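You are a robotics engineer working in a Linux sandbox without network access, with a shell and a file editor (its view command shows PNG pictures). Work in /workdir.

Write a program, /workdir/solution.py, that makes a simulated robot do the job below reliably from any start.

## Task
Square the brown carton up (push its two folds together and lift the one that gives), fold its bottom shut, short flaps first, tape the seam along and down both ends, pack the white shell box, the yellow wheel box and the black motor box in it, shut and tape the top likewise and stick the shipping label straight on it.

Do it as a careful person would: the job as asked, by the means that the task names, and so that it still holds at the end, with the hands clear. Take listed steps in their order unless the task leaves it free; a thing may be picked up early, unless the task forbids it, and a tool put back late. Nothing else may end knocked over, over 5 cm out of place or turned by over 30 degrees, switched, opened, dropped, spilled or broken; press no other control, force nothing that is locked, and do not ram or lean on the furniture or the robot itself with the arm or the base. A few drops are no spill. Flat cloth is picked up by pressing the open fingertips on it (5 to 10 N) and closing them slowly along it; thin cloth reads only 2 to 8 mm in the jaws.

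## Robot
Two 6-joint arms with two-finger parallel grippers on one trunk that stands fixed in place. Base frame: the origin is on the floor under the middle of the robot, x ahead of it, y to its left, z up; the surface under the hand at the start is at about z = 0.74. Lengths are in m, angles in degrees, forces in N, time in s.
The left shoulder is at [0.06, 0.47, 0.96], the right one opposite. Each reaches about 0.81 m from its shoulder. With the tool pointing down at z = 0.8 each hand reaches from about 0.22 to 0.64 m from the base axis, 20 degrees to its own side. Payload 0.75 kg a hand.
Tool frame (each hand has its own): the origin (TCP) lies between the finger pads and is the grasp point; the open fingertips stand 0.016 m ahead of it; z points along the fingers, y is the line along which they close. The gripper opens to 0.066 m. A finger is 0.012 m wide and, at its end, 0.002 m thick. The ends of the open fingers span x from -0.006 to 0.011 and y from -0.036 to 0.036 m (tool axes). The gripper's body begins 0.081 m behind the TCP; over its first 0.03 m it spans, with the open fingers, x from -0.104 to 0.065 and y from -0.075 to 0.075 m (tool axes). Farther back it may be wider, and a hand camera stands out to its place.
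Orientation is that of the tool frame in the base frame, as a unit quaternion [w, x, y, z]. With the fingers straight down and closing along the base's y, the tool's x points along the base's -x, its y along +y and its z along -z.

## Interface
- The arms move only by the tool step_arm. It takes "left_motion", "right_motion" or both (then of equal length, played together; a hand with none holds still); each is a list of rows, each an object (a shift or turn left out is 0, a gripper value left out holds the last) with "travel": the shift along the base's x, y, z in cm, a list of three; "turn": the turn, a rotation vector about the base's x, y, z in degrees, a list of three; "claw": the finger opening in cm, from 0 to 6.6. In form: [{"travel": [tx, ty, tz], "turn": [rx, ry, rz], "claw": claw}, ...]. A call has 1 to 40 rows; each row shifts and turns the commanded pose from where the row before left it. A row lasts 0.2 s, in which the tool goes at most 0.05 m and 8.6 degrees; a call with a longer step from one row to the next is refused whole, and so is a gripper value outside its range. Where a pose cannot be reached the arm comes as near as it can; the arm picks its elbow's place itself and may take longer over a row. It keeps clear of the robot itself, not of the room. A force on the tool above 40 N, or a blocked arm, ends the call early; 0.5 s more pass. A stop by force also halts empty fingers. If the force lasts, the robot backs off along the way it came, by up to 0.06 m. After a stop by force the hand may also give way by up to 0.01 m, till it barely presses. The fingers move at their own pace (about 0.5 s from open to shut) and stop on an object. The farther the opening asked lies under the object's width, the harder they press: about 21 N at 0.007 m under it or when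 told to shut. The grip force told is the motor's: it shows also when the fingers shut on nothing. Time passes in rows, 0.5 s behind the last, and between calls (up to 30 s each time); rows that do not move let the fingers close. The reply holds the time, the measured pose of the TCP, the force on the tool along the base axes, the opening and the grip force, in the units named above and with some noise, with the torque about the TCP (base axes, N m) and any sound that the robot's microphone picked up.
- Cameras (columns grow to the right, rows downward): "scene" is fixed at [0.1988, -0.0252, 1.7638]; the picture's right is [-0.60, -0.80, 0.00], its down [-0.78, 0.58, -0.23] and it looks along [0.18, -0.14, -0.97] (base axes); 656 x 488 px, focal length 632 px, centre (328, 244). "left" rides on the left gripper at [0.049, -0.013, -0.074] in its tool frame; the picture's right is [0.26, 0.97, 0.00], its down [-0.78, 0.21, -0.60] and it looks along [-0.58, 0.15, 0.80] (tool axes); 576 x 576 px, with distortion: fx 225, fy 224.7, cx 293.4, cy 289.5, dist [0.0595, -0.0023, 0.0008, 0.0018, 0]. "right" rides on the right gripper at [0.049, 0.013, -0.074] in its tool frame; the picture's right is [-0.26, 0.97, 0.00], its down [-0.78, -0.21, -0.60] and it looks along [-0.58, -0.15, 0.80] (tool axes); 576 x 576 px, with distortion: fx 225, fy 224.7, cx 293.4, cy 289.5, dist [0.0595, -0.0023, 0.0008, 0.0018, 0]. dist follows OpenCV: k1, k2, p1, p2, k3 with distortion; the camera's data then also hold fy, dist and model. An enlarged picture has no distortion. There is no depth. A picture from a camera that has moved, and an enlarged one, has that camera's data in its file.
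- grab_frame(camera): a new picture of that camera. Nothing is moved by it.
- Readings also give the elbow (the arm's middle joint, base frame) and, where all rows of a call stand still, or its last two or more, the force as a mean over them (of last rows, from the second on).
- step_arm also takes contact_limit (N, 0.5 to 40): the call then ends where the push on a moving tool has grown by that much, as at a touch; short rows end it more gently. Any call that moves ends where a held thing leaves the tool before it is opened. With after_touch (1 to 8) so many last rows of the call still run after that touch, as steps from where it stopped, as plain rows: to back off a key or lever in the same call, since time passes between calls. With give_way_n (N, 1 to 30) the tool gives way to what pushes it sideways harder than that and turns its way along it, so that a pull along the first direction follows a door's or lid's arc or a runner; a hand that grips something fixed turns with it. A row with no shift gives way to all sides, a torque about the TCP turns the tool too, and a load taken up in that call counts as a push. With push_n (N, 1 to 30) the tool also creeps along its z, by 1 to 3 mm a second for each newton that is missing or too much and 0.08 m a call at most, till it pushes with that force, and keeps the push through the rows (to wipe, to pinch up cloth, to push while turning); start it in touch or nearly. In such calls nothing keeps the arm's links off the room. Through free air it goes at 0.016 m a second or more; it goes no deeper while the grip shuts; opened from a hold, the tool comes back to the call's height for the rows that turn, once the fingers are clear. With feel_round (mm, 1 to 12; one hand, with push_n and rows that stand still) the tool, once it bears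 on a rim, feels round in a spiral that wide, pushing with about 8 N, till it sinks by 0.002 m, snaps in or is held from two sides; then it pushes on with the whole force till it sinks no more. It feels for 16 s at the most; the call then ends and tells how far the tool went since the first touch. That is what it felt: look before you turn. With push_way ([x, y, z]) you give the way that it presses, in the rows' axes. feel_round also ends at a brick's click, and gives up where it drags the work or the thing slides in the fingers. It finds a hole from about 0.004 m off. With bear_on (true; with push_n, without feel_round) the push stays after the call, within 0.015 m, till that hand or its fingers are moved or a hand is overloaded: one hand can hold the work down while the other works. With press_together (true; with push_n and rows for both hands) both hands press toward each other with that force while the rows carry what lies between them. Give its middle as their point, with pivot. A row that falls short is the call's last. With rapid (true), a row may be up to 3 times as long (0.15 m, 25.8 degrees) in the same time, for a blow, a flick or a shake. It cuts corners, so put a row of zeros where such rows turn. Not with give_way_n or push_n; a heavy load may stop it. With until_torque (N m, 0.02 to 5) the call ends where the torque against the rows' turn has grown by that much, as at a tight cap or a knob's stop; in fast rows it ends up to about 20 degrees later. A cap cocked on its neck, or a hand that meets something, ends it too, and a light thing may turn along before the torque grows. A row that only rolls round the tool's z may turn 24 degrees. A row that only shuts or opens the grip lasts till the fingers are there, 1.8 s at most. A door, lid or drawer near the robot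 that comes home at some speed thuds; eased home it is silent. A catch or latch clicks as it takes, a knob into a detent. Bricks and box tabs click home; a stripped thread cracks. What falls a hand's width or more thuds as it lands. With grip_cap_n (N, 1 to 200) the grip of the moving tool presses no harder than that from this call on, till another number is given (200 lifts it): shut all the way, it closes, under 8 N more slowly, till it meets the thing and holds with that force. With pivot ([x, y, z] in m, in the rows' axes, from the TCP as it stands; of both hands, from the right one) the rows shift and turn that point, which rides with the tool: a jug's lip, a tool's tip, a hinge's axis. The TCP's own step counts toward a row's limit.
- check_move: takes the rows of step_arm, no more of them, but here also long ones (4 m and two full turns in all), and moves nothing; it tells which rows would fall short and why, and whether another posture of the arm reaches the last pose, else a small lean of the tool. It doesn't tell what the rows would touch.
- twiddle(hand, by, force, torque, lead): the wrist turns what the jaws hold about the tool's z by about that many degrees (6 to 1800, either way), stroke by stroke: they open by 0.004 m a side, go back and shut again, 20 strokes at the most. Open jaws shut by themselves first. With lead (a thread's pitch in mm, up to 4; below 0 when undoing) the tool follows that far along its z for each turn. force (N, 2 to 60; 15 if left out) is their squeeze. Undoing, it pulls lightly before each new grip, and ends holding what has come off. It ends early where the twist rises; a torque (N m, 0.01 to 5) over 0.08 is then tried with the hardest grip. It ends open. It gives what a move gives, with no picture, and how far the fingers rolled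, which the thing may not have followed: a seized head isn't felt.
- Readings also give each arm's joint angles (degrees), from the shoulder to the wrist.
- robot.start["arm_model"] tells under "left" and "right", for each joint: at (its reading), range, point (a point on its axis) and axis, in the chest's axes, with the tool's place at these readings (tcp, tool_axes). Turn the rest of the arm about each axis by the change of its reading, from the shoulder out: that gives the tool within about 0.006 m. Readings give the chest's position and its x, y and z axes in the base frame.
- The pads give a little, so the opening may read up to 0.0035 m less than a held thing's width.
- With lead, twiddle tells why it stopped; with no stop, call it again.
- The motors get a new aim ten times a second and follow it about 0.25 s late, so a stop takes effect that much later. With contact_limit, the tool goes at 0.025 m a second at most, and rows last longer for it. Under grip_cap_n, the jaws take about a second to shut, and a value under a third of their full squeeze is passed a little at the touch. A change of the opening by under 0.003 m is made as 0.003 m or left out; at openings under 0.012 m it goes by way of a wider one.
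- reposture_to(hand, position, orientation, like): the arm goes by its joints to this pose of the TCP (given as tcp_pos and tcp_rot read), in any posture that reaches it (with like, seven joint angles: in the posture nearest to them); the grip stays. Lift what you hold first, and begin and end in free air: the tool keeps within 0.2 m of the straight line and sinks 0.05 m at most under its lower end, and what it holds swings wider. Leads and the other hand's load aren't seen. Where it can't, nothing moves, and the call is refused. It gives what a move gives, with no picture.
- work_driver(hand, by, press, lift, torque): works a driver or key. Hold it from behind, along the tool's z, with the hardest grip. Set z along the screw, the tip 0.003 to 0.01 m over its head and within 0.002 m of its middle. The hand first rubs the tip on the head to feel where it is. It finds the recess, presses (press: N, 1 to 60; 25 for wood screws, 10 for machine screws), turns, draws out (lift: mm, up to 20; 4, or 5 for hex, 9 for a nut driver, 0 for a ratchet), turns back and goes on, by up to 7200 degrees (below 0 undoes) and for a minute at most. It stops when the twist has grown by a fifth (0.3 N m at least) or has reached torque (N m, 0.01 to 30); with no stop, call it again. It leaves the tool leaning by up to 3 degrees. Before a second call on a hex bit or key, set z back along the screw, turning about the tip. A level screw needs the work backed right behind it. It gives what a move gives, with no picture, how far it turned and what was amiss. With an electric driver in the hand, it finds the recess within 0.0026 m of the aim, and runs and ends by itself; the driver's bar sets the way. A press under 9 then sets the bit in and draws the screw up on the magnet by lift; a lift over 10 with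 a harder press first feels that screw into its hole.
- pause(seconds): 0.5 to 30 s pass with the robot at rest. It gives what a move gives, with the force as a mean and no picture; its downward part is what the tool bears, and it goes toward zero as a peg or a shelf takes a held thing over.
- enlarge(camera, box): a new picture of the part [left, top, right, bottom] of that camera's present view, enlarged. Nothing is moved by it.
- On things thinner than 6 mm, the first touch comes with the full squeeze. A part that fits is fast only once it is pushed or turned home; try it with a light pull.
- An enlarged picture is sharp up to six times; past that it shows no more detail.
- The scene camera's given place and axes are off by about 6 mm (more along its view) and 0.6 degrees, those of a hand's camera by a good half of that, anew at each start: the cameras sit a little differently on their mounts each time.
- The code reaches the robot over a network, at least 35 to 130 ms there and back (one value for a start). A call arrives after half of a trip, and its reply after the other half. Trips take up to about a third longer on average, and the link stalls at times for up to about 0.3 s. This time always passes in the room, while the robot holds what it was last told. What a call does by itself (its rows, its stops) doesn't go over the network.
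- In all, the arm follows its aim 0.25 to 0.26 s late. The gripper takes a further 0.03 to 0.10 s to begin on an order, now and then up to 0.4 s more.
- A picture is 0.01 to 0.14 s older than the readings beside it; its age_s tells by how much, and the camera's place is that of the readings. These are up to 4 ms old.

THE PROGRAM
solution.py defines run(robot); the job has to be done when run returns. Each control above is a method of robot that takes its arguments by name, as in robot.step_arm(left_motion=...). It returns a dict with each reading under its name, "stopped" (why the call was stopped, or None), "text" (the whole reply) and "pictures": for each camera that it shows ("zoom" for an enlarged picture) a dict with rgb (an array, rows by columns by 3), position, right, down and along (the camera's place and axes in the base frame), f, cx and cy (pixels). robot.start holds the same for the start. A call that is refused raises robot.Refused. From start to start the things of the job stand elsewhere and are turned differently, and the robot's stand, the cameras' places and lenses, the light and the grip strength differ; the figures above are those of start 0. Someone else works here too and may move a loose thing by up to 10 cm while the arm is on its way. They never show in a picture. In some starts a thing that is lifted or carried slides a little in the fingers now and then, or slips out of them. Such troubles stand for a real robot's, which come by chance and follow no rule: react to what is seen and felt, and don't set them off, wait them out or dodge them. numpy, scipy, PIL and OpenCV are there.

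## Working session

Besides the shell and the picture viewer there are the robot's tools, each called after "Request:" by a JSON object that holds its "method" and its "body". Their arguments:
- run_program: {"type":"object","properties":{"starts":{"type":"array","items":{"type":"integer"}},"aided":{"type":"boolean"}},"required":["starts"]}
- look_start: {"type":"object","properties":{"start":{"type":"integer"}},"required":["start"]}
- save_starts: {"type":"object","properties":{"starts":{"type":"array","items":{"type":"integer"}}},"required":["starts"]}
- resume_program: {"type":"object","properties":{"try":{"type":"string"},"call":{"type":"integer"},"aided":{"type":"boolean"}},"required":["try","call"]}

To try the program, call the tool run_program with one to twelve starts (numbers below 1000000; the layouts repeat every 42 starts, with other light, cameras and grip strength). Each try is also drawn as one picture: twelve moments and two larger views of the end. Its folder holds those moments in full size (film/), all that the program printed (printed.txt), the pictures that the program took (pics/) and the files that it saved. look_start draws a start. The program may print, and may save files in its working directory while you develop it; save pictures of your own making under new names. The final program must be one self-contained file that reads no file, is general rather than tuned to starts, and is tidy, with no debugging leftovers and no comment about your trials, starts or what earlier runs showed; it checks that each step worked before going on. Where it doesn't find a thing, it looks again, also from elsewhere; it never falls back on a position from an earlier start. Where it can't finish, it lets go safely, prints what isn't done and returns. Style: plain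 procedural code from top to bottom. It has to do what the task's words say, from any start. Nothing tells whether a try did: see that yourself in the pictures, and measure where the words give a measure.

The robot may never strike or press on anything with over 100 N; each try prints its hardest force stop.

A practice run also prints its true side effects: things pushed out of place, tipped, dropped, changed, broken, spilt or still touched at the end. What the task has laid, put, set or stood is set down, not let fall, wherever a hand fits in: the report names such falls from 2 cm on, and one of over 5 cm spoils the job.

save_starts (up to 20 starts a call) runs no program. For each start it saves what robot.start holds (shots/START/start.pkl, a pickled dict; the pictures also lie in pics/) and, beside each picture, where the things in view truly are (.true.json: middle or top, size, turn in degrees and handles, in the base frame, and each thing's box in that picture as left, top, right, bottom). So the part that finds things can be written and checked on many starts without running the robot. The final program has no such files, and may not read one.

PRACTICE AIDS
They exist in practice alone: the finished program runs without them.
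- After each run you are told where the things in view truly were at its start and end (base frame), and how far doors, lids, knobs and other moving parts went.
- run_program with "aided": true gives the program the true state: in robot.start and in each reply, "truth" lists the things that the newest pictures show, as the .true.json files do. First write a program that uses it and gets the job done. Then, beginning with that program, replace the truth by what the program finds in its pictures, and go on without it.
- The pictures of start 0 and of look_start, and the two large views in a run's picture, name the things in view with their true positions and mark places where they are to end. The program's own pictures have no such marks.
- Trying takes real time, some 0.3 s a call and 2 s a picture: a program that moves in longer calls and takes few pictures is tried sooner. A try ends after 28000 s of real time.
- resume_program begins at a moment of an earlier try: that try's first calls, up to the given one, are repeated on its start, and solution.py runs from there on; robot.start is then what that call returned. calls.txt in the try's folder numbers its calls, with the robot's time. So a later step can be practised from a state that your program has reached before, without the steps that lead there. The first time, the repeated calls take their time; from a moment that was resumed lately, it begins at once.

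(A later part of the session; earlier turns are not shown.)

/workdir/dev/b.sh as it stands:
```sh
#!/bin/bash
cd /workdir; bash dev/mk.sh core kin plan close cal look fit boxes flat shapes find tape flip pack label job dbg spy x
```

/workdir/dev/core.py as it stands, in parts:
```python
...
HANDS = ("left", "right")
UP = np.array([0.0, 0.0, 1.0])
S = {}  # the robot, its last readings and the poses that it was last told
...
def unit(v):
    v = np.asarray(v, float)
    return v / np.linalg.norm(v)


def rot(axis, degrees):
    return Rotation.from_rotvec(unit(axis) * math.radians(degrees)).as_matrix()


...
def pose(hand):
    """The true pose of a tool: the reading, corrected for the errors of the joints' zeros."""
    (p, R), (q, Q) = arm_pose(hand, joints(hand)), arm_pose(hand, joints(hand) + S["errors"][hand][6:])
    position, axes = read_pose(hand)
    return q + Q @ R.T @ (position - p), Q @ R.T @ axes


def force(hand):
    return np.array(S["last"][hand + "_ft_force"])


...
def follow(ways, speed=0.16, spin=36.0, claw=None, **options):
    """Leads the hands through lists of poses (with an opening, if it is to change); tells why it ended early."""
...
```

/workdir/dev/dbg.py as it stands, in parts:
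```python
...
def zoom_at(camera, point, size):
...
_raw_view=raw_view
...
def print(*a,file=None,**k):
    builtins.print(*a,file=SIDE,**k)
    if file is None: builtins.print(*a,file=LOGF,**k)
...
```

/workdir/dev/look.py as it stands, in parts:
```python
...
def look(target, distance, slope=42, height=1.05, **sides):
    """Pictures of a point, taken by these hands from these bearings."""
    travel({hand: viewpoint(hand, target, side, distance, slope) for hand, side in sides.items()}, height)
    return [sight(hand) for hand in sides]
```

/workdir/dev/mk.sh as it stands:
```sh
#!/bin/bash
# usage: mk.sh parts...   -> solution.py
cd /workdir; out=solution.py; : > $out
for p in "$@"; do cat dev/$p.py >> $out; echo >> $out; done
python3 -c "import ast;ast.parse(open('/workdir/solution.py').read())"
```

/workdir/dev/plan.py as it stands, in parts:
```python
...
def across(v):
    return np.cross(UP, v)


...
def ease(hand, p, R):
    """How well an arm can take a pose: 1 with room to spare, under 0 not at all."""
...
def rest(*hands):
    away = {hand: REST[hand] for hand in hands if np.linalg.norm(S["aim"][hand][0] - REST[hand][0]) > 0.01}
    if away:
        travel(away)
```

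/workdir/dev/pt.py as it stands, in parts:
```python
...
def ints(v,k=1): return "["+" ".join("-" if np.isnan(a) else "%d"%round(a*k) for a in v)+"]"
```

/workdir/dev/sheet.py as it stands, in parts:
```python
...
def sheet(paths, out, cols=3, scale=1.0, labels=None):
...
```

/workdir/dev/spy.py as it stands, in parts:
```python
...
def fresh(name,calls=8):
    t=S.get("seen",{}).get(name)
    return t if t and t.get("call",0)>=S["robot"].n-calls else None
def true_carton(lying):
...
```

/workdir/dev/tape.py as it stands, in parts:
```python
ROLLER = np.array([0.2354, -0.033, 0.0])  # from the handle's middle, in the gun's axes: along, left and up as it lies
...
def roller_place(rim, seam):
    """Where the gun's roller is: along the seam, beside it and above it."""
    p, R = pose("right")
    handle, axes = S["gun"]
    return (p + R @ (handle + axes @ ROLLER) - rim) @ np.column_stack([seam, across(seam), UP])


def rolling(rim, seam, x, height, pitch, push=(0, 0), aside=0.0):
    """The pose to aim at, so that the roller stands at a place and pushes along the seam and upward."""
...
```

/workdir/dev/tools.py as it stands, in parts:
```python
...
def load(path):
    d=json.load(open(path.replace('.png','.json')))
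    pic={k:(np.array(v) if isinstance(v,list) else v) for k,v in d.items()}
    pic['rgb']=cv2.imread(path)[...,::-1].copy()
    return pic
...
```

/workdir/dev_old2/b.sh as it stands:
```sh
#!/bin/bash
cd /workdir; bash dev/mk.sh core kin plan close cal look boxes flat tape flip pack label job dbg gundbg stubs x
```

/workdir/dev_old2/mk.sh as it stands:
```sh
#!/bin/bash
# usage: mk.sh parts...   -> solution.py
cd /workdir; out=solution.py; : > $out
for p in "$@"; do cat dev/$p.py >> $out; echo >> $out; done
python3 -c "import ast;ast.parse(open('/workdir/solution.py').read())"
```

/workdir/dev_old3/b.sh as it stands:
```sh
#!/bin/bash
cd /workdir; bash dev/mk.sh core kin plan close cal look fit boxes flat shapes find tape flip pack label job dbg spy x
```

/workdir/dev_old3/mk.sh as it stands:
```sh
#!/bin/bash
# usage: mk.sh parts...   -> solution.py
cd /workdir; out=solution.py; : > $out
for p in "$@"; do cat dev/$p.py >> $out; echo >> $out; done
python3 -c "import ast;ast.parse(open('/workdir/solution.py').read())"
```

```bash
cd /workdir && cat dev/dbg.py | sed -n 1,30p; sed -n 98,145p dev/dbg.py; sed -n 176,190p dev/dbg.py; cat dev/pt.py dev/rd.py
```

```text
np.set_printoptions(precision=3, suppress=True, linewidth=200)
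CAM_IN_TOOL = {"left": (np.array([0.049, -0.013, -0.074]), np.array([[0.26, 0.97, 0], [-0.78, 0.21, -0.6], [-0.58, 0.15, 0.8]])),
               "right": (np.array([0.049, 0.013, -0.074]), np.array([[-0.26, 0.97, 0], [-0.78, -0.21, -0.6], [-0.58, -0.15, 0.8]]))}


def dbg_cam(camera):
    if camera == "scene":
        if "scene_cam" not in S:
            pics = S["robot"].start.get("pictures", {})
            S["scene_cam"] = pics["scene"] if "scene" in pics else picture("scene")
        return S["scene_cam"], (656, 488)
    p, R = pose(camera)
    c, A = CAM_IN_TOOL[camera]
    return dict(position=p + R @ c, right=R @ A[0], down=R @ A[1], along=R @ A[2], f=225., cx=293., cy=289., dist=[.0595, -.0023, 0, 0, 0]), (576, 576)


def zoom_at(camera, point, size):
    pic, (w, h) = dbg_cam(camera)
    c = project(pic, point)
    half = size / 2 * pic["f"] / np.dot(np.asarray(point) - pic["position"], pic["along"])
    hx, hy = min(half * w / h, w / 2), min(half, h / 2)
    c = np.clip(c, [hx, hy], [w - hx, h - hy])
    box = [int(c[0] - hx), int(c[1] - hy), int(c[0] + hx), int(c[1] + hy)]
    return note(S["robot"].enlarge(camera=camera, box=box))["pictures"]["zoom"]


SHIFT=np.array([-0.005,0,0])
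def T(name):
    for t in S.get("truth", []):
        return call


def mark(name):
    print("## MARK", name, "call", S["robot"].n, "t=%.1f" % S["last"]["t"])


def run(robot):
    r = Counted(robot)
    begin(r)
    t = robot.start["t"]
    if t > 0.5:
        here = np.r_[robot.start["left_tcp_pos"], robot.start["right_tcp_pos"]]
        best = None
        for f in glob.glob("/workdir/runs/*/aims.pkl"):
            for n, tt, pp, keep in pickle.load(open(f, "rb")):
                d = abs(tt - t) + 100 * np.linalg.norm(pp - here)
                if best is None or d < best[0] - 1e-9 or (d < best[0] + 1e-9 and f == best[3]):
                    best = (d, n, keep, f)
        if best and best[0] < 1.0:
            old = pickle.loads(best[2])
            if "told" not in old:
                old["told"] = old.pop("aim")
            S.update(old)
            for t in S.get("things",{}).values():
                if "axes" not in t: t["axes"]=rot(UP,t["yaw"])
            if "errors" not in old:
                S["errors"]=pickle.load(open("/workdir/dev/out/cal31.pkl","rb"))[1]
                for h in HANDS:
                    q=solve_arm(h,*S["aim"][h],flipped(h)); S["aim"][h]=arm_pose(h,q+S["errors"][h][6:])
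                    if S["bent"][h] is not None: S["bent"][h]=S["bent"][h]+S["errors"][h][6:]
            r.n = globals().get("RESUME", best[1])
            print("restored", best[3][14:17], "call", best[1])
        else:
            print("no saved aim")
    try:
        body()
    except Exception:
        import traceback; print(traceback.format_exc())
    finally:
        r.snap()
        pickle.dump(LOG, open("aims.pkl", "wb")); pickle.dump(VIEWS, open("views.pkl", "wb"))
        print("## END call", r.n)
        open("log.txt","w").write(LOGF.getvalue()); open("side.txt","w").write(SIDE.getvalue())
        builtins.print("\n".join(LOGF.getvalue().splitlines()[-globals().get("TAIL",3):]))


def tube():
VIEWS=[]
_raw_view=raw_view
def log_look(kind,pics,guess,true,**more):
    pics=[{**p,"rgb":cv2.imencode(".png",p["rgb"])[1],"mask":cv2.imencode(".png",p["mask"])[1]} for p in pics]
    VIEWS.append(copy.deepcopy(dict(kind=kind,call=S["robot"].n,step=S.get("step"),pics=pics,guess=guess,true=true,truth=S.get("truth"),things=S.get("things"),carton=S.get("carton"),
        poses={h:(*pose(h),opening(h)) for h in HANDS},**more)))
import builtins,io
SIDE=io.StringIO()
def print(*a,file=None,**k):
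    builtins.print(*a,file=SIDE,**k)
    if file is None: builtins.print(*a,file=LOGF,**k)
LOGF=io.StringIO()
import sys,time,pickle; sys.path.insert(0,'/workdir/dev')
exec("".join(open('/workdir/dev/%s.py'%p).read() for p in "core kin plan close cal look fit boxes flat shapes find tape flip pack label".split()))
from looks import *
np.set_printoptions(precision=3,suppress=True,linewidth=200)
def draw(pic,shape,x,up=2,colour=(0,255,0)):
    im=cv2.resize(pic["rgb"],None,fx=up,fy=up,interpolation=cv2.INTER_CUBIC)
    px=traced(shape,np.array(x,float),np.ones(len(x))*1e-3,pic)[0]+0.5
    for u,v in px: cv2.circle(im,(int(round((u*up-0.5)*16)),int(round((v*up-0.5)*16))),12,colour,-1,cv2.LINE_AA,4)
    return im
def numbers(c): return np.r_[c["middle"]-c["axes"][2,1]*0.075*sin(c["shear"])*UP,bearing(c["axes"][:,0]),c["shear"],np.nan_to_num(c["flaps"])]

def ints(v,k=1): return "["+" ".join("-" if np.isnan(a) else "%d"%round(a*k) for a in v)+"]"
import sys,json,glob,numpy as np
d=glob.glob('/workdir/runs/%s'%sys.argv[1])[0]; a,b=int(sys.argv[2]),int(sys.argv[3]); hs=sys.argv[4] if len(sys.argv)>4 else "lr"
for blk in open(d+'/texts.txt').read().split('--- ')[1:]:
    L=blk.splitlines(); n,name=L[0].split(); r={}
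    if not a<=int(n)<=b or name in("grab_frame","enlarge"): continue
    for l in L[1:]:
        if ': ' in l:
            k,v=l.split(': ',1)
            try: r[k]=json.loads(v)
            except Exception: pass
    print(n,"t=%.1f"%r['t']," | ".join("%s %s F%s o%.3f q%s"%(h[0],np.round(np.array(r[h+'_tcp_pos'])*1000).astype(int),np.round(r[h+'_ft_force']).astype(int),r[h+'_opening'],np.round(r[h+'_joint angles'][4:]).astype(int)) for h in("left","right") if h[0] in hs))
```

```bash
cd /workdir && ls runs/112_start29/pics | grep png | tr '\n' ' '; ls runs | grep -E "^0(6|7|8|9)" | tr '\n' ' '; cat dev/sheet.py; grep -n -i "tape" runs/112_start29/film.png 2>/dev/null | head -1; python3 - <<'E'
import pickle
V=pickle.load(open('/workdir/runs/112_start29/views.pkl','rb'))
v=V[-1]
print([t['name'] for t in v['truth']])
print([t for t in v['truth'] if 'gun' in t['name']])
E
```

```text
247_right.png 251_right.png 253_right.png 255_scene.png 256_zoom.png 258_zoom.png 260_zoom.png 262_zoom.png 264_zoom.png 266_zoom.png 268_zoom.png 270_zoom.png 271_right.png 273_zoom.png 274_right.png 276_zoom.png 278_right.png 280_zoom.png 281_right.png 283_zoom.png 284_right.png 286_zoom.png 287_right.png 290_zoom.png 292_right.png 294_zoom.png 295_right.png 297_zoom.png 298_right.png 300_zoom.png 301_right.png 303_zoom.png 304_right.png 306_zoom.png 308_zoom.png 310_zoom.png 312_zoom.png 314_zoom.png 316_zoom.png 318_zoom.png 320_zoom.png 321_right.png 323_zoom.png 326_zoom.png 328_zoom.png 060_start31 061_start31 062_start2 062_start31 063_start2 064_start2 065_start2 066_start2 067_start2 068_start2 069_start2 070_start2 071_start2 072_start2 073_start2 074_start2 075_start2 076_start2 077_start2 078_start2 079_start2 080_start2 081_start2 082_start2 083_start2 084_start2 085_start2 086_start2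 087_start2 088_start2 089_start2 090_start2 091_start2 092_start2 093_start2 094_start2 095_start2 096_start2 097_start0 097_start32 098_start0 098_start16 098_start19 098_start28 098_start32 098_start5 099_start28 import sys, cv2, numpy as np
def sheet(paths, out, cols=3, scale=1.0, labels=None):
    ims=[cv2.imread(p) if isinstance(p,str) else p for p in paths]
    ims=[cv2.resize(i,None,fx=scale,fy=scale,interpolation=cv2.INTER_AREA if scale<1 else cv2.INTER_CUBIC) for i in ims]
    h=max(i.shape[0] for i in ims); w=max(i.shape[1] for i in ims)
    rows=(len(ims)+cols-1)//cols
    S=np.zeros((rows*h,cols*w,3),np.uint8)
    for k,i in enumerate(ims):
        r,c=divmod(k,cols)
        S[r*h:r*h+i.shape[0],c*w:c*w+i.shape[1]]=i
        lab=labels[k] if labels else (paths[k][-28:] if isinstance(paths[k],str) else str(k))
        cv2.putText(S,lab,(c*w+4,r*h+16),0,0.5,(0,0,0),3);cv2.putText(S,lab,(c*w+4,r*h+16),0,0.5,(0,255,255),1)
    cv2.imwrite(out,S)
if __name__=='__main__':
    sheet(sys.argv[4:],sys.argv[1],int(sys.argv[2]),float(sys.argv[3]))
['brown carton', 'brown carton inside', 'black motor box', 'shipping label', 'brown carton front bottom flap', 'red tape gun', 'brown carton left bottom flap', 'brown carton right bottom flap', 'brown carton back bottom flap', 'brown carton left wall', 'brown carton right wall', 'brown carton back wall', 'brown carton front top flap', 'brown carton left top flap', 'brown carton right top flap', 'brown carton back top flap']
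[{'name': 'red tape gun', 'centre': [0.216, 0.013, 0.973], 'size': [0.307, 0.125, 0.058], 'yaw': -53.0, 'tilt': 90, 'foot_top_z': [0.845, 1.102], 'handles': [[0.161, 0.085, 1.003]]}]
```

View /workdir/runs/112_start29/film.png

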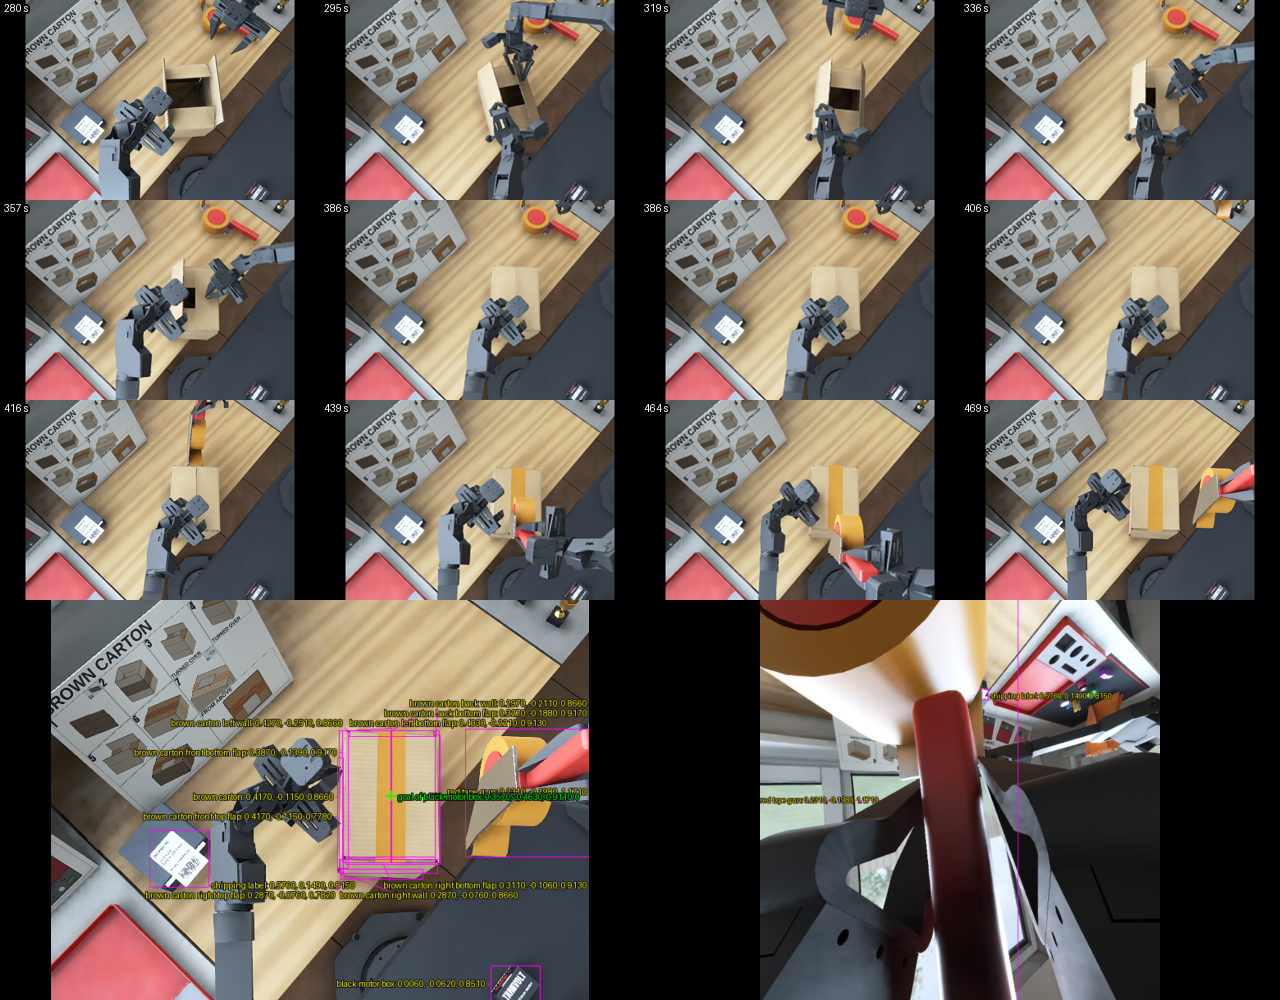

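```bash
cd /workdir && python3 - <<'E'
import cv2,sys
sys.path.insert(0,'dev')
from sheet import sheet
d='runs/112_start29/pics/'
sheet([d+'%d_zoom.png'%k for k in (273,280,290,294,318,328)],'dev/out/a.png',3,0.7)
print(cv2.imread(d+'328_zoom.png').shape)
E
```

```text
(488, 656, 3)
```

View /workdir/dev/out/a.png

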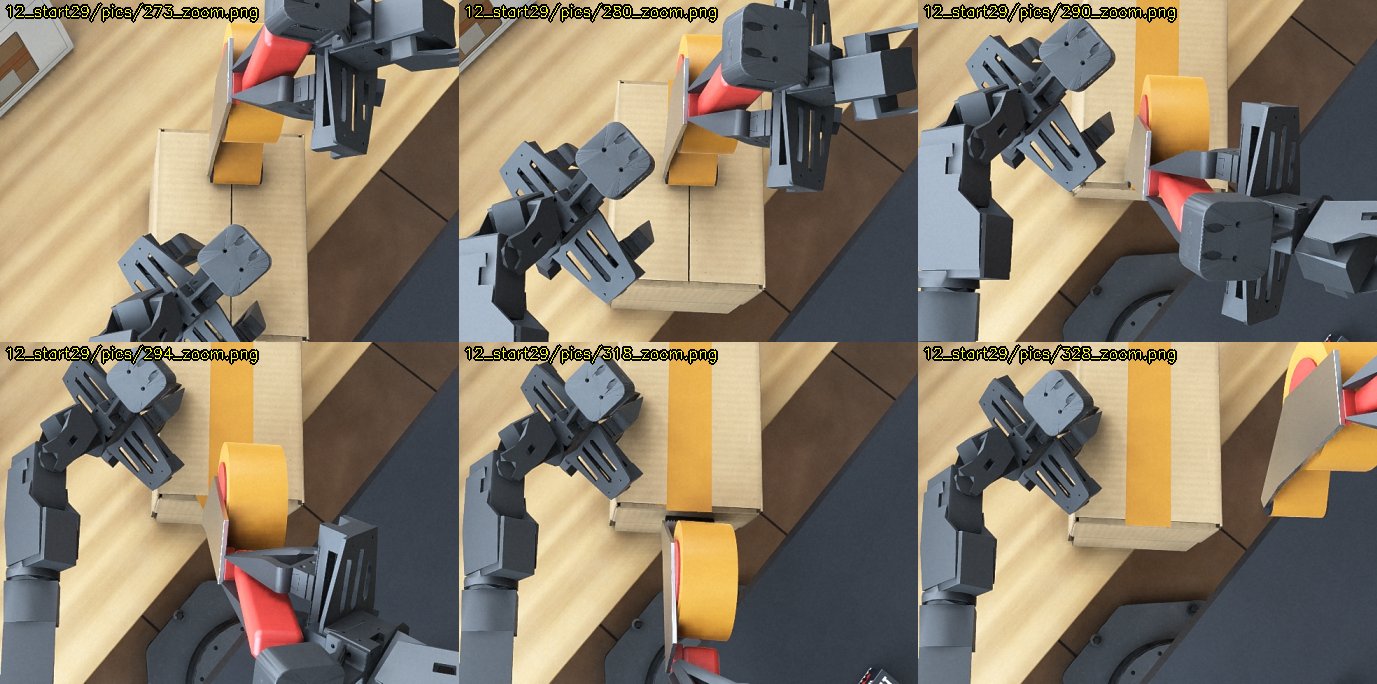

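```bash
cd /workdir && cat > dev/x.py <<'E'
TAIL=10
def body():
    S["step"]="x"
    _raw_view("scene")
    t=[t for t in S["truth"] if "gun" in t["name"]]
    print(t)
    rest(*HANDS)
    _raw_view("scene")
    t=[t for t in S["truth"] if "gun" in t["name"]][0]; print(t)
    c=np.array(t["centre"]); zoom_at("scene",c,0.36); zoom_at("scene",c+np.array([0.1,0,0]),0.16)
    look(c+np.array([0.1,0,0]),0.2,5,1.0,right=-170); zoom_at("right",c+np.array([0.1,0,0]),0.2)
E
bash dev/b.sh; grep -n "def look" -A14 dev/look.py
```

```text
35:def look(target, distance, slope=42, height=1.05, **sides):
36-    """Pictures of a point, taken by these hands from these bearings."""
37-    travel({hand: viewpoint(hand, target, side, distance, slope) for hand, side in sides.items()}, height)
38-    return [sight(hand) for hand in sides]
```

Request:
{"method": "run_program", "body": {"starts": [2], "aided": true}}

```text
start 2: the program ran to its end; ended at 11 s after 11 calls; force stops 0; side effects: none; picture: runs/113_start2/film.png
truly, at the start (base frame, m): brown carton middle [0.361, -0.221, 0.742], turned -95.0 degrees; white shell box middle [0.459, -0.053, 0.774], turned -176.0 degrees; brown carton inside top [0.317, -0.217, 0.818], turned -95.0 degrees; yellow wheel box middle [0.319, -0.005, 0.755], turned -122.0 degrees; black motor box middle [0.43, 0.104, 0.758], turned 174.0 degrees; shipping label middle [0.535, 0.117, 0.815], turned -91.0 degrees; brown carton back top flap middle [0.435, -0.379, 0.751], turned to 0.0 degrees (shut 90.0, open 0.0); brown carton back wall middle [0.347, -0.37, 0.751], turned to 178.0 degrees (shut 90.0, open 0.0); brown carton back bottom flap middle [0.259, -0.362, 0.751], turned to 0.0 degrees (shut 90.0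, open 0.0); brown carton front top flap middle [0.45, -0.23, 0.742], turned to 0.0 degrees (shut 90.0, open 0.0); brown carton left top flap middle [0.449, -0.194, 0.748], turned to 0.0 degrees (shut 90.0, open 0.0); red tape gun middle [0.439, -0.599, 0.769], turned 7.0 degrees; brown carton left wall middle [0.365, -0.186, 0.748], turned to 2.0 degrees (shut 90.0, open 0.0); brown carton left bottom flap middle [0.28, -0.178, 0.748], turned to 0.0 degrees (shut 90.0, open 0.0); label feeder middle [0.573, 0.116, 0.777], turned -91.0 degrees; brown carton front bottom flap middle [0.273, -0.213, 0.742], turned to 0.0 degrees (shut 90.0, open 0.0)
truly, at the end (base frame, m): brown carton middle [0.361, -0.221, 0.742], turned -95.0 degrees; white shell box middle [0.459, -0.053, 0.774], turned -176.0 degrees; brown carton inside top [0.317, -0.217, 0.818], turned -95.0 degrees; yellow wheel box middle [0.319, -0.005, 0.755], turned -122.0 degrees; black motor box middle [0.43, 0.104, 0.758], turned 174.0 degrees; shipping label middle [0.535, 0.117, 0.815], turned -91.0 degrees; red tape gun middle [0.439, -0.599, 0.769], turned 7.0 degrees; brown carton right top flap middle [0.428, -0.413, 0.744], turned to -0.0 degrees (shut 90.0, open 0.0); black prize tray middle [0.535, -0.825, 0.748], turned -90.0 degrees; brown carton back top flap middle [0.435, -0.379, 0.751], turned to 0.0 degrees (shut 90.0, open 0.0); brown carton back wall middle [0.347, -0.37, 0.751], turned to 178.0 degrees (shut 90.0, open 0.0); red tote middle [0.425, 0.37, 0.754], turned -90.0 degrees; clear wheel tube middle [0.443, 0.562, 0.766], turned -92.0 degrees; brown carton back bottom flap middle [0.259, -0.362, 0.751], turned to 0.0 degrees (shut 90.0, open 0.0); brown carton front top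 flap middle [0.45, -0.23, 0.742], turned to 0.0 degrees (shut 90.0, open 0.0); carton leaflet middle [0.709, -0.191, 0.873], turned -75.0 degrees
truly, parts that move: brown carton back top flap turns from 90 (shut) to 0 (open) degrees: 0 at the start, 0 to 0 on the way, 0 at the end; brown carton back wall turns from 90 (shut) to 0 (open) degrees: 178 at the start, 178 to 178 on the way, 178 at the end; brown carton back bottom flap turns from 90 (shut) to 0 (open) degrees: 0 at the start, 0 to 0 on the way, 0 at the end; brown carton front top flap turns from 90 (shut) to 0 (open) degrees: 0 at the start, 0 to 0 on the way, 0 at the end; brown carton left top flap turns from 90 (shut) to 0 (open) degrees: 0 at the start, 0 to 0 on the way, 0 at the end; brown carton left wall turns from 90 (shut) to 0 (open) degrees: 2 at the start, 2 to 2 on the way, 2 at the end; brown carton left bottom flap turns from 90 (shut) to 0 (open) degrees: 0 at the start, 0 to 0 on the way, 0 at the end; brown carton front bottom flap turns from 90 (shut) to 0 (open) degrees: 0 at the start, 0 to 0 on the way, 0 at the end
[{'name': 'red tape gun', 'centre': [0.439, -0.599, 0.769], 'size': [0.307, 0.125, 0.058], 'yaw': 7.0, 'tilt': 0, 'foot_top_z': [0.74, 0.798], 'handles': [[0.348, -0.628, 0.769]]}]
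{'name': 'red tape gun', 'centre': [0.439, -0.599, 0.769], 'size': [0.307, 0.125, 0.058], 'yaw': 7.0, 'tilt': 0, 'foot_top_z': [0.74, 0.798], 'handles': [[0.348, -0.628, 0.769]]}
## END call 11
```

```bash
cd /workdir && ls runs/113_start2/pics | grep png; python3 dev/sheet.py dev/out/a.png 2 1.0 $(ls runs/113_start2/pics/*zoom.png | tail -3)
```

```text
000_left.png
000_right.png
000_scene.png
001_scene.png
006_scene.png
007_zoom.png
008_zoom.png
011_right.png
012_zoom.png
```

View /workdir/dev/out/a.png

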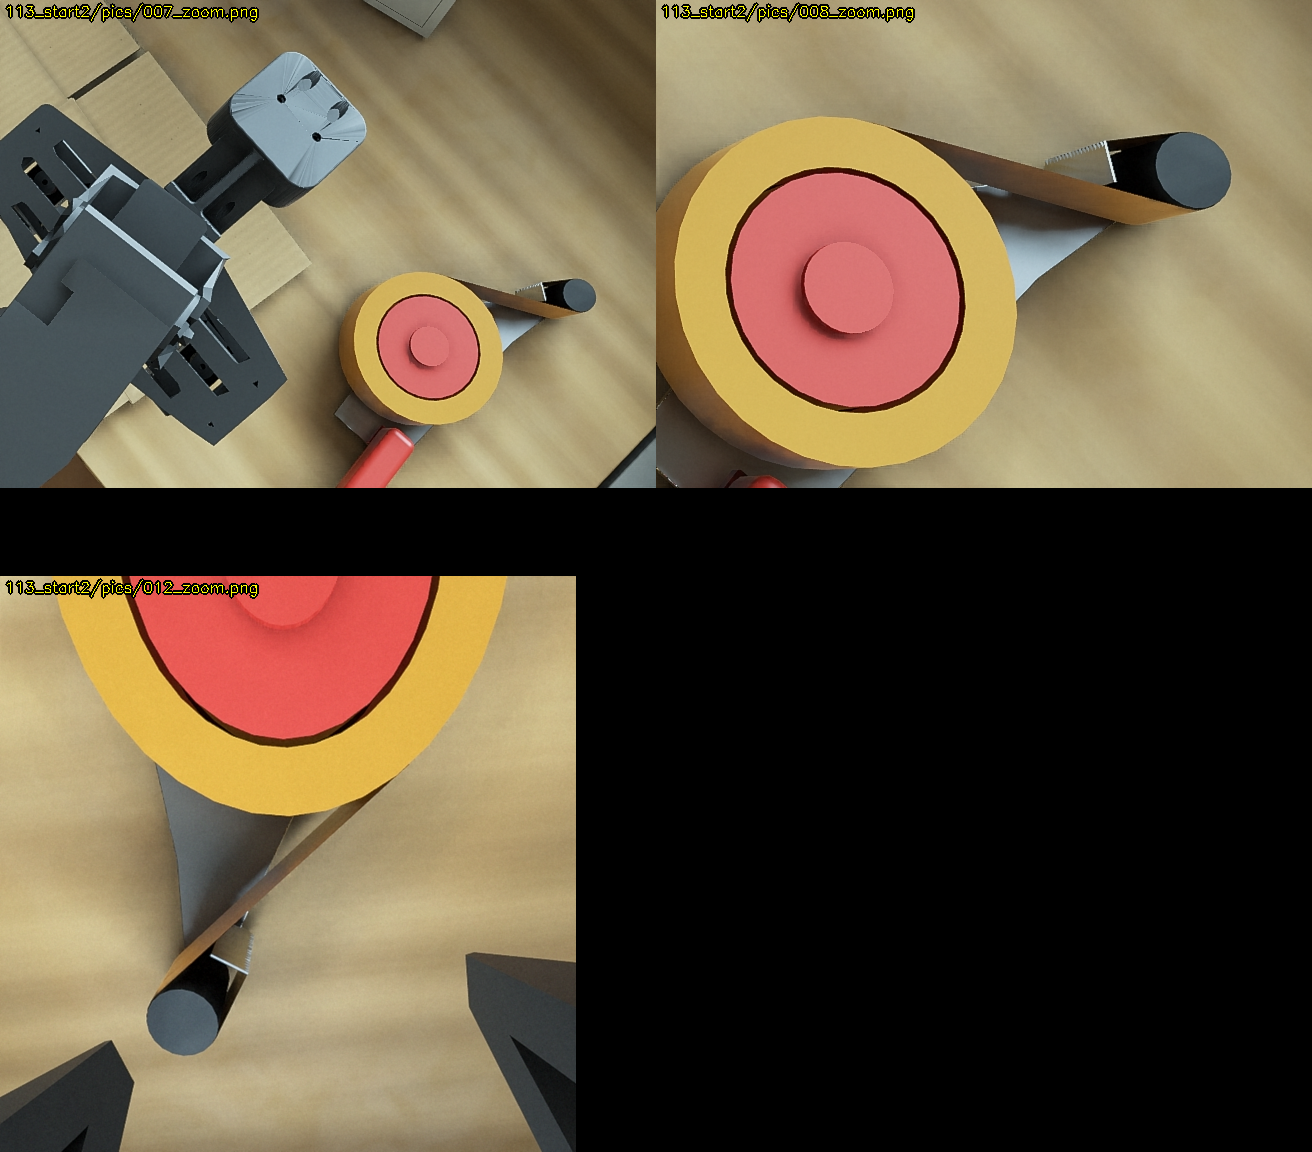

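```bash
cd /workdir && for r in 101_start0 101_start29 101_start5; do echo == $r; awk '/MARK gun/{f=1} /MARK tape/{f=0} f' runs/$r/side.txt | sed -e 's/pry.*q0\...//' -e 's/ease [0-9.]*//' -e 's/  !! call [0-9]* heard//' | cut -c1-80 | head -42 | paste -sd'|' | sed 's/  */ /g'; done; echo; grep -c . runs/077_start2/printed.txt; cat runs/077_start2/printed.txt | cut -c1-130 | head -60
```

```text
== 101_start0
## MARK gun call 228 t=419.3|: rip|125,-50 235 est [121 2 -38] F [9 3 -5] true(before) [142 6 -32]|: rip|125,-6 236 est [117 3 9] F [4 1 -7] true(before) [142 7 -32]|123,8 237 est [110 4 24] F [0 1 -8] |123,15 238 est [109 4 31] F [-1 -1 -9] |123,22 239 est [108 5 38] F [-1 0 -10] |108,20 240 est [100 3 34] F [7 6 -3] |98,20 241 est [92 2 30] F [5 6 -3] |92,17 242 est [93 -1 21] F [4 6 0] |88,14 243 est [94 -4 16] F [1 7 2] |: rip|84,14 244 est [87 -7 12] F [1 6 5] |: rip|65,14 246 est [67 -6 11] F [2 -6 -4] true(before) [82 -7 14]|: rip|45,14 248 est [48 -1 11] F [1 -6 -5] true(before) [61 -4 14]|: rip|10,14 251 est [14 2 12] F [3 -5 -2] true(before) [42 0 14]|: rip|-30,14 253 est [-27 -2 11] F [4 -5 -4] true(before) [9 1 14]|: rip|-70,14 255 est [-68 0 12] F [5 -6 -5] true(before) [-31 -2 14]|: rip|-97,14 257 est [-103 0 12] F [6 -5 -2] true(before) [-73 -1 14]|-114,13 260 est [-122 2 12] F [7 -6 -9] true(before) [-109 0 13]|-121,8 262 est [-125 5 15] F [8 -6 -8] true(before) [-127 3 13]|-125,1 264 est [-130 2 7] F [-1 2 -2] true(before) [-128 6 15]|-127,-6 266 est [-132 2 1] F [-7 5 -1] true(before) [-132 1 7]|-129,-12 268 est [-133 0 -7] F [-3 1 0] true(before) [-138 3 1]|-127,-11 269 est [-126 4 7] F [11 -7 -7] true(before) [-138 3 1]|-127,-11 270 est [-124 2 -6] F [-4 3 -1] |-127,-11 271 est [-125 1 -8] F [-4 2 -2] |-125,-11 272 est [-120 1 -12] F [-10 5 -3]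 |-125,-14 273 est [-112 -2 -15] F [-6 1 -4] |-125,-30 274 est [-111 3 -23] F [-4 1 -1] |-125,-52 275 est [-111 3 -44] F [-3 0 -2] |## MARK down call 275 t=467.3|-180,-30 277 est [-179 4 -21] F [-9 6 -1] true(before) [-126 -12 -55]|: snap|-180,70 278 est [-177 3 84] F [8 -6 -11] true(before) [-126 -12 -55]
== 101_start29
## MARK gun call 213 t=408.0|: rip|125,-50 220 est [121 1 -40] F [10 6 -4] true(before) [141 5 -35]|: rip|125,-6 221 est [118 1 4] F [3 -1 -8] true(before) [141 5 -35]|123,8 222 est [108 3 24] F [-1 0 -9] |108,20 223 est [100 3 32] F [7 6 -3] |98,20 224 est [93 3 28] F [5 6 -2] |92,17 225 est [93 -1 20] F [4 6 -1] |88,14 226 est [94 -3 15] F [3 7 2] |: rip|84,14 227 est [87 -7 12] F [1 6 3] |65,14 229 est [67 -4 11] F [1 2 -1] true(before) [87 -4 13]|: rip|45,14 231 est [50 1 11] F [2 -6 -2] true(before) [58 0 14]|: rip|10,14 234 est [14 1 11] F [3 -4 -1] true(before) [40 5 14]|: rip|-30,14 236 est [-26 -1 11] F [3 -6 -2] true(before) [6 5 13]|: rip|-70,14 238 est [-66 1 12] F [4 -5 -2] true(before) [-34 5 14]|: rip, rip|-97,14 240 est [-104 -1 10] F [4 -4 -2] true(before) [-72 7 13]|-114,13 243 est [-123 2 9] F [7 -6 -8] true(before) [-119 3 6]|-121,8 245 est [-125 6 12] F [7 -5 -6] true(before) [-136 6 7]|-125,1 247 est [-130 2 5] F [-2 1 -1] true(before) [-133 9 10]|-127,-6 249 est [-133 1 -2] F [-1 1 -1] true(before) [-138 5 3]|-129,-12 251 est [-133 1 -9] F [-3 2 -2] true(before) [-139 4 -3]|-127,-11 252 est [-125 3 4] F [11 -7 -6] true(before) [-139 4 -3]|-127,-11 253 est [-125 1 -8] F [-3 2 -2] |-127,-11 254 est [-126 1 -9] F [-3 2 -2] |-125,-11 255 est [-118 1 -12] F [-10 6 -4] |-125,-14 256 est [-114 0 -9] F [-7 2 -2] |-125,-30 257 est [-113 3 -19] F [-5 1 -2] |-125,-52 258 est [-113 2 -43] F [-3 1 -2] |## MARK down call 258 t=455.2|-180,-30 260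 est [-177 4 -23] F [-7 5 -4] true(before) [-125 -6 -53]|: snap|-180,70 261 est [-174 3 83] F [8 -6 -11] true(before) [-125 -5 -53]|-100,100 262 est [-98 -115 110] F [-3 3 0] | gun [401 -581 768] 8 q0.59 err [-2 -1 -1] -0.7 moved [5 -2 0]| NOT FOUND [355 -165 865] -51.5 th90 [92 90 89 87] q[27 30] err [-3 -2 -1] -0.
== 101_start5
## MARK gun call 220 t=426.8|: rip|125,-50 227 est [118 -1 -46] F [11 6 -5] true(before) [140 7 -38]|125,-6 228 est [115 1 1] F [4 1 -8] true(before) [140 7 -38]|123,8 229 est [110 1 18] F [2 1 -8] |123,15 230 est [107 1 26] F [0 1 -8] |123,22 231 est [107 1 32] F [1 0 -8] |108,20 232 est [98 1 26] F [7 6 -4] |98,20 233 est [92 -1 21] F [6 6 -2] |92,17 234 est [89 -2 15] F [4 6 0] |: snap, rip|88,14 235 est [91 -4 12] F [2 5 4] |84,14 236 est [87 -6 12] F [1 4 7] |: rip|65,14 238 est [66 -3 10] F [2 2 5] true(before) [83 -3 13]|: rip|45,14 240 est [50 2 10] F [2 -3 3] true(before) [59 3 13]|: rip|10,14 243 est [13 1 11] F [3 -4 5] true(before) [43 9 13]|: rip|-30,14 245 est [-27 -1 10] F [3 -4 3] true(before) [8 3 13]|: rip|-70,14 247 est [-72 1 10] F [2 -5 2] true(before) [-33 6 13]|: rip|-97,14 249 est [-108 2 5] F [4 -4 0] true(before) [-82 -2 12]| GUN NOT SEEN q0.21|-114,13 252 est [-124 -1 2] F [7 -5 -7] true(before) [-122 -27 9]|-121,8 254 est [-129 25 7] F [-3 2 -2] true(before) [-138 -32 7]|-125,1 256 est [-131 7 -10] F [-7 6 -4] true(before) [-135 24 7]|-127,-11 258 est [-127 8 -5] F [7 -4 -4] true(before) [-143 6 -13]|-127,-11 259 est [-126 3 -9] F [-5 4 -4] true(before) [-143 5 -13]|-125,-11 260 est [-120 1 -10] F [-7 4 -5] |-125,-14 261 est [-114 0 -7] F [-1 -1 -3] |-125,-30 262 est [-114 3 -20] F [-4 0 -1] |-125,-52 263 est [-114 3 -43] F [-3 0 -3] |## MARK down call 263 t=473.1|-180,-30 265 est [-179 1 -30] F [-7 5 -4] true(before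) [-131 -13 -57]|: snap|-180,70 266 est [-179 0 70] F [3 -2 -7] true(before) [-131 -13 -57]|-100,100 267 est [-101 -120 103] F [-3 3 0] | gun [405 -488 769] 12 q0.57 err [2 -4 0] -0.3 moved [4 -6 0]| std [339 -172 866] -51.6 th91 [89 90 91 91] q[34 35] err [2 -4 0] -0.2 -0 [-1

46
restored 076 call 174
   carton 0.361 -0.134 z=0.915 brg -40.1 b=90 f=89 l=90 r=90 th [90.7, 90.7] spread 0.0040
125,-50  roll [125  -1 -56] est [119   0 -48] pry -3.2 piv 45.6 F [11  7 -5] ease 1.0
  !! call 181 heard: rip
125,-6   roll [125  -2 -13] est [117   0  -3] pry -3.9 piv 45.4 F [ 5  1 -9] ease 1.0
  !! call 182 heard: rip
123,8    roll [118  -1   8] est [110   1  18] pry -4.0 piv 45.2 F [11  8 -4] ease 1.0
123,15   roll [114   1  12] est [106   1  23] pry -4.1 piv 45.9 F [ 1  1 -8] ease 1.0
108,20   roll [105   0  16] est [97  1 24] pry -3.7 piv 45.8 F [ 8  8 -3] ease 1.0
98,20    roll [98  0 16] est [90  0 20] pry -3.1 piv 46.0 F [ 5  6 -3] ease 1.0
92,17    roll [93  0 16] est [89 -1 14] pry -1.7 piv 46.5 F [5 8 0] ease 1.0
88,14    roll [92 -4 14] est [90 -3 10] pry -1.0 piv 46.3 F [3 6 4] ease 1.0
  !! call 188 heard: rip
84,14    roll [87 -9 13] est [87 -7  8] pry -0.9 piv 45.8 F [2 5 9] ease 1.0
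65,14    roll [72 -4 13] est [72 -2 13] pry -0.6 piv 46.4 F [ 2 -5  5] ease 1.0
  !! call 192 heard: rip
45,14    roll [52 -1 13] est [51  0 12] pry -1.0 piv 45.8 F [ 2  6 10] ease 1.0
  !! call 195 heard: rip
10,14    roll [15 -2 13] est [15 -1 12] pry -0.8 piv 46.2 F [2 4 7] ease 1.0
  !! call 197 heard: rip
-30,14   roll [-25   2  13] est [-24   3  13] pry -1.0 piv 46.4 F [ 2 -5  6] ease 1.0
  !! call 199 heard: rip
-70,14   roll [-61   2  13] est [-64   1  13] pry -0.8 piv 46.8 F [ 4 -5  4] ease 1.0
  !! call 201 heard: rip
-97,14   roll [-92  -1  13] est [-98  -1  11] pry -1.9 piv 46.6 F [ 5 -5  3] ease 1.0
  !! call 204 heard: rip
-114,13  roll [-130   -2    1] est [-125   -1    2] pry -0.0 piv 46.4 F [ 5 -7 -8] ease 1.0
-121,8   roll [-127    3    4] est [-128    4    3] pry -0.2 piv 46.1 F [ 6 -6 -6] ease 1.0
-125,1   roll [-133    5   -5] est [-131    3   -4] pry 0.3 piv 46.7 F [-1  0 -1] ease 1.0
-127,-11 roll [-129    0   -4] est [-128    1   -6] pry 0.5 piv 46.5 F [ 7 -6 -5] ease 1.0
-127,-11 roll [-128   -2   -7] est [-127    1   -9] pry 0.1 piv 46.1 F [ 0  1 -2] ease 1.0
-125,-11 roll [-127   -1  -12] est [-124    1  -10] pry 1.7 piv 46.4 F [-9  5 -4] ease 1.0
-125,-14 roll [-128   -5  -17] est [-119    0   -8] pry 4.2 piv 45.1 F [-5  0 -3] ease 1.0
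  !! call 214 heard: rip
-125,-30 roll [-127   -3  -29] est [-117    3  -21] pry 4.4 piv 44.7 F [-6  0 -1] ease 1.0
-125,-52 roll [-126   -4  -53] est [-117    3  -45] pry 4.2 piv 44.8 F [-3  0 -2] ease 1.0
## MARK down call 215 t=373.1
-180,-30 roll [-181   -3  -39] est [-177   -1  -35] pry 4.8 piv 43.9 F [-2  0 -7] ease 1.0
  !! call 218 heard: snap
-180,70  roll [-182   -2   71] est [-178   -1   74] pry 4.8 piv 43.9 F [ 5 -6 -9] ease 1.0
-100,100 roll [-103 -119   95] est [-100 -119  100] pry 4.7 piv 43.7 F [-2  6  0] ease 1.0
## MARK taped call 220 t=384.3
   carton 0.361 -0.132 z=0.915 brg -40.5 b=90 f=90 l=90 r=90 th [90.7, 90.7] spread 0.0040
[ 0.343 -0.628  0.769] (array([ 0.348, -0.62 ,  0.769]), array([0.995, 0.105, 0.   ]))
## MARK returned call 232 t=409.4
## END call 239
```

```bash
cd /workdir && sed -n '250,262p' runs/112_start29/calls.txt | cut -c1-100; cat > dev/x.py <<'E'
RESUME=259; TAIL=70
def truth_roller():
    rim,X=S["frame"]; zoom_at("scene",rim+roller_place(rim,X)[0]*X,0.36); p,R=pose("right"); t=fresh("red tape gun",1); tc=true_carton(False) or S["true_carton"]
    c=np.array(t["centre"]); hh=np.array(t["handles"][0]); d=unit(c-hh); w=unit(np.cross(d,-R[:,1])); u=rot(w,-10.7)@d
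    return (hh+np.column_stack([u,np.cross(w,u),w])@ROLLER-tc["middle"]-0.0505*UP)@tc["axes"],tc,w@tc["axes"]
def gl(tag):
    rim,X=S["frame"]; r,tc,w=truth_roller(); S["tr"]=r
    L=np.column_stack([X,across(X),UP])
    print("%-8s"%tag,S["robot"].n,"est",ints(roller_place(rim,X),1e3),"F",ints(force("right")@L),"true",ints(r,1e3),"ax",ints(w[[0,2]],57),"c",ints((tc["middle"]+0.0505*UP-rim)@tc["axes"],1e3))
def body():
    S["step"]="tape"
    rim,seam=S["frame"]; side=across(seam)
    def roll(*stages):
        follow({"right": [rolling(rim, seam, *stage) for stage in stages]}, speed=0.06)
        gl("%.0f,%.0f,%.0f" % (1000 * stages[-1][0], 1000 * stages[-1][1],stages[-1][3][0]))
    def fix(y=0.003,z=None):
        S["trim"]["right"]=S["trim"]["right"]-0.8*side*(S["tr"][1]-y)-(0 if z is None else 0.8*UP*(S["tr"][2]-z))
    print([ (p,round(ease("right",*rolling(rim,seam,-0.135,-0.02,p)),1)) for p in (-70,-62,-58,-54,-50)])
    gl("start")
    near=-62
    for st in ((-0.125,0.001,-40,(0,-4)),(-0.129,-0.012,-45,(0,-4)),(-0.127,-0.011,near,(0,0)),(-0.127,-0.011,near,(0,0)),(-0.125,-0.011,near,(2,0))):
        roll(st); fix(z=st[1] if st[2]==near else None)
    for f in (4,6,6):
        roll((-0.125,-0.011,near,(f,0))); fix(z=-0.011)
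    for z,f in ((-0.017,6),(-0.023,6),(-0.029,9),(-0.035,9),(-0.041,12),(-0.047,12),(-0.053,12)):
        roll((-0.125,z,near,(f,0))); fix()
E
bash dev/b.sh
```

```text
250 434.9 s grab_frame
251 436.7 s step_arm
252 436.8 s enlarge
253 436.9 s grab_frame
254 439.3 s step_arm
255 439.4 s enlarge
256 441.6 s step_arm
257 441.7 s grab_frame
258 443.6 s step_arm
259 443.7 s enlarge
260 443.8 s grab_frame
261 445.1 s step_arm
262 445.2 s enlarge
```

Request:
{"method": "resume_program", "body": {"try": "112_start29", "call": 259, "aided": true}}

```text
start 29: the program ran to its end; ended at 459 s after 32 calls; force stops 0; side effects: parcel front bottom is still touched; parcel gun is still touched; sold shell is still touched; sold wheels is still touched; sold motor is still touched; picture: runs/114_start29/film.png
truly, at the start (base frame, m): brown carton middle [0.477, -0.157, 0.742], turned -87.0 degrees; white shell box middle [0.557, 0.024, 0.774], turned 0.0 degrees; brown carton inside top [0.433, -0.159, 0.818], turned -87.0 degrees; yellow wheel box middle [0.453, 0.149, 0.755], turned 3.0 degrees; black motor box middle [0.334, 0.099, 0.758], turned -61.0 degrees; shipping label middle [0.576, 0.149, 0.815], turned -87.0 degrees; brown carton front bottom flap middle [0.389, -0.161, 0.742], turned to 0.0 degrees (shut 90.0, open 0.0); brown carton back bottom flap middle [0.395, -0.311, 0.751], turned to 0.0 degrees (shut 90.0, open 0.0); brown carton left bottom flap middle [0.391, -0.126, 0.748], turned to 0.0 degrees (shut 90.0, open 0.0); brown carton back wall middle [0.484, -0.307, 0.751], turned to 178.0 degrees (shut 90.0, open 0.0); brown carton left wall middle [0.476, -0.122, 0.748], turned to 2.0 degrees (shut 90.0, open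 0.0); brown carton front top flap middle [0.566, -0.153, 0.742], turned to 0.0 degrees (shut 90.0, open 0.0); brown carton back top flap middle [0.573, -0.303, 0.751], turned to 0.0 degrees (shut 90.0, open 0.0); brown carton left top flap middle [0.561, -0.118, 0.748], turned to 0.0 degrees (shut 90.0, open 0.0); label feeder middle [0.614, 0.151, 0.777], turned -87.0 degrees; red tape gun middle [0.489, -0.549, 0.769], turned 7.0 degrees
truly, at the end (base frame, m): brown carton middle [0.417, -0.115, 0.866], turned 129.0 degrees; brown carton inside top [0.357, -0.163, 0.911], turned 129.0 degrees; black motor box middle [0.006, -0.062, 0.851], turned -90.0 degrees; shipping label middle [0.576, 0.149, 0.815], turned -87.0 degrees; brown carton front bottom flap middle [0.387, -0.139, 0.917], turned to 90.2 degrees (shut 90.0, open 0.0); red tape gun middle [0.23, 0.02, 0.979], turned -56.0 degrees; brown carton left bottom flap middle [0.403, -0.221, 0.913], turned to 89.9 degrees (shut 90.0, open 0.0); brown carton right bottom flap middle [0.311, -0.106, 0.913], turned to 89.9 degrees (shut 90.0, open 0.0); brown carton back bottom flap middle [0.327, -0.188, 0.917], turned to 90.1 degrees (shut 90.0, open 0.0); brown carton left wall middle [0.427, -0.251, 0.866], turned to 90.0 degrees (shut 90.0, open 0.0); brown carton right wall middle [0.287, -0.076, 0.866], turned to 90.0 degrees (shut 90.0, open 0.0); brown carton back wall middle [0.297, -0.211, 0.866], turned to 90.0 degrees (shut 90.0, open 0.0); brown carton front top flap middle [0.417, -0.115, 0.778], turned to 0.4 degrees (shut 90.0, open 0.0); brown carton right top flap middle [0.287, -0.076, 0.782], turned to 0.1 degrees (shut 90.0, open 0.0); label feeder middle [0.614, 0.151, 0.777], turned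 -87.0 degrees; carton leaflet middle [0.793, -0.074, 0.873], turned -91.0 degrees
truly, parts that move: brown carton front bottom flap turns from 90 (shut) to 0 (open) degrees: 0 at the start, 0 to 90.3 on the way, 90.2 at the end; brown carton back bottom flap turns from 90 (shut) to 0 (open) degrees: 0 at the start, 0 to 90.3 on the way, 90.1 at the end; brown carton left bottom flap turns from 90 (shut) to 0 (open) degrees: 0 at the start, 0 to 90 on the way, 89.9 at the end; brown carton back wall turns from 90 (shut) to 0 (open) degrees: 178 at the start, 90 to 178 on the way, 90 at the end; brown carton left wall turns from 90 (shut) to 0 (open) degrees: 2 at the start, 2 to 90 on the way, 90 at the end; brown carton front top flap turns from 90 (shut) to 0 (open) degrees: 0 at the start, -1 to 0.4 on the way, 0.4 at the end; brown carton back top flap turns from 90 (shut) to 0 (open) degrees: 0 at the start, 0 to 0 on the way, 0 at the end; brown carton left top flap turns from 90 (shut) to 0 (open) degrees: 0 at the start, 0 to 0 on the way, -0 at the end
restored 112 call 260
[(-70, np.float64(0.3)), (-62, np.float64(0.6)), (-58, np.float64(0.7)), (-54, np.float64(0.9)), (-50, 1.0)]
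start    261 est [-123 1 9] F [7 -6 -8] true [-133 4 8] ax [-2 -1] c [0 3 1]
-125,1,0 263 est [-128 5 5] F [8 -6 -7] true [-139 7 2] ax [0 -2] c [0 3 1]
-129,-12,0 265 est [-133 3 -9] F [9 -6 -7] true [-145 5 -12] ax [0 -2] c [0 3 1]
-127,-11,0 267 est [-125 5 4] F [11 -6 -6] true [-136 7 -3] ax [1 -2] c [0 3 1]
-127,-11,0 269 est [-125 2 0] F [-8 6 -3] true [-134 3 -7] ax [1 -2] c [0 3 1]
-125,-11,2 271 est [-118 1 -7] F [-10 6 -4] true [-128 3 -14] ax [1 -1] c [0 3 1]
-125,-11,4 273 est [-116 2 -4] F [-9 5 -5] true [-126 3 -12] ax [1 -1] c [0 3 1]
-125,-11,6 275 est [-112 -1 1] F [-6 2 -6] true [-126 -4 -12] ax [0 1] c [0 3 1]
-125,-11,6 277 est [-111 5 6] F [9 -8 -6] true [-126 1 -8] ax [0 1] c [0 3 1]
-125,-17,6 279 est [-111 7 -1] F [-2 -1 -3] true [-125 5 -13] ax [0 0] c [0 3 1]
-125,-23,6 281 est [-111 6 -8] F [-4 3 -2] true [-126 3 -21] ax [0 0] c [0 3 1]
-125,-29,9 283 est [-109 7 -11] F [0 -2 -4] true [-125 2 -27] ax [0 1] c [0 3 1]
-125,-35,9 285 est [-108 8 -15] F [-5 1 -2] true [-126 0 -32] ax [-1 2] c [0 3 1]
  !! call 286 heard: rip
-125,-41,12 287 est [-103 11 -18] F [-3 -1 -1] true [-126 -5 -41] ax [-3 3] c [0 3 1]
-125,-47,12 289 est [-103 15 -23] F [7 -7 -4] true [-127 -3 -46] ax [-4 3] c [0 3 1]
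-125,-53,12 291 est [-102 20 -29] F [7 -8 -4] true [-128 3 -54] ax [-3 3] c [0 3 1]
## END call 291
```

```bash
cd /workdir && python3 dev/sheet.py dev/out/a.png 3 0.7 $(ls runs/114_start29/pics/*zoom.png | tail -6)
```

```text
(no output)
```

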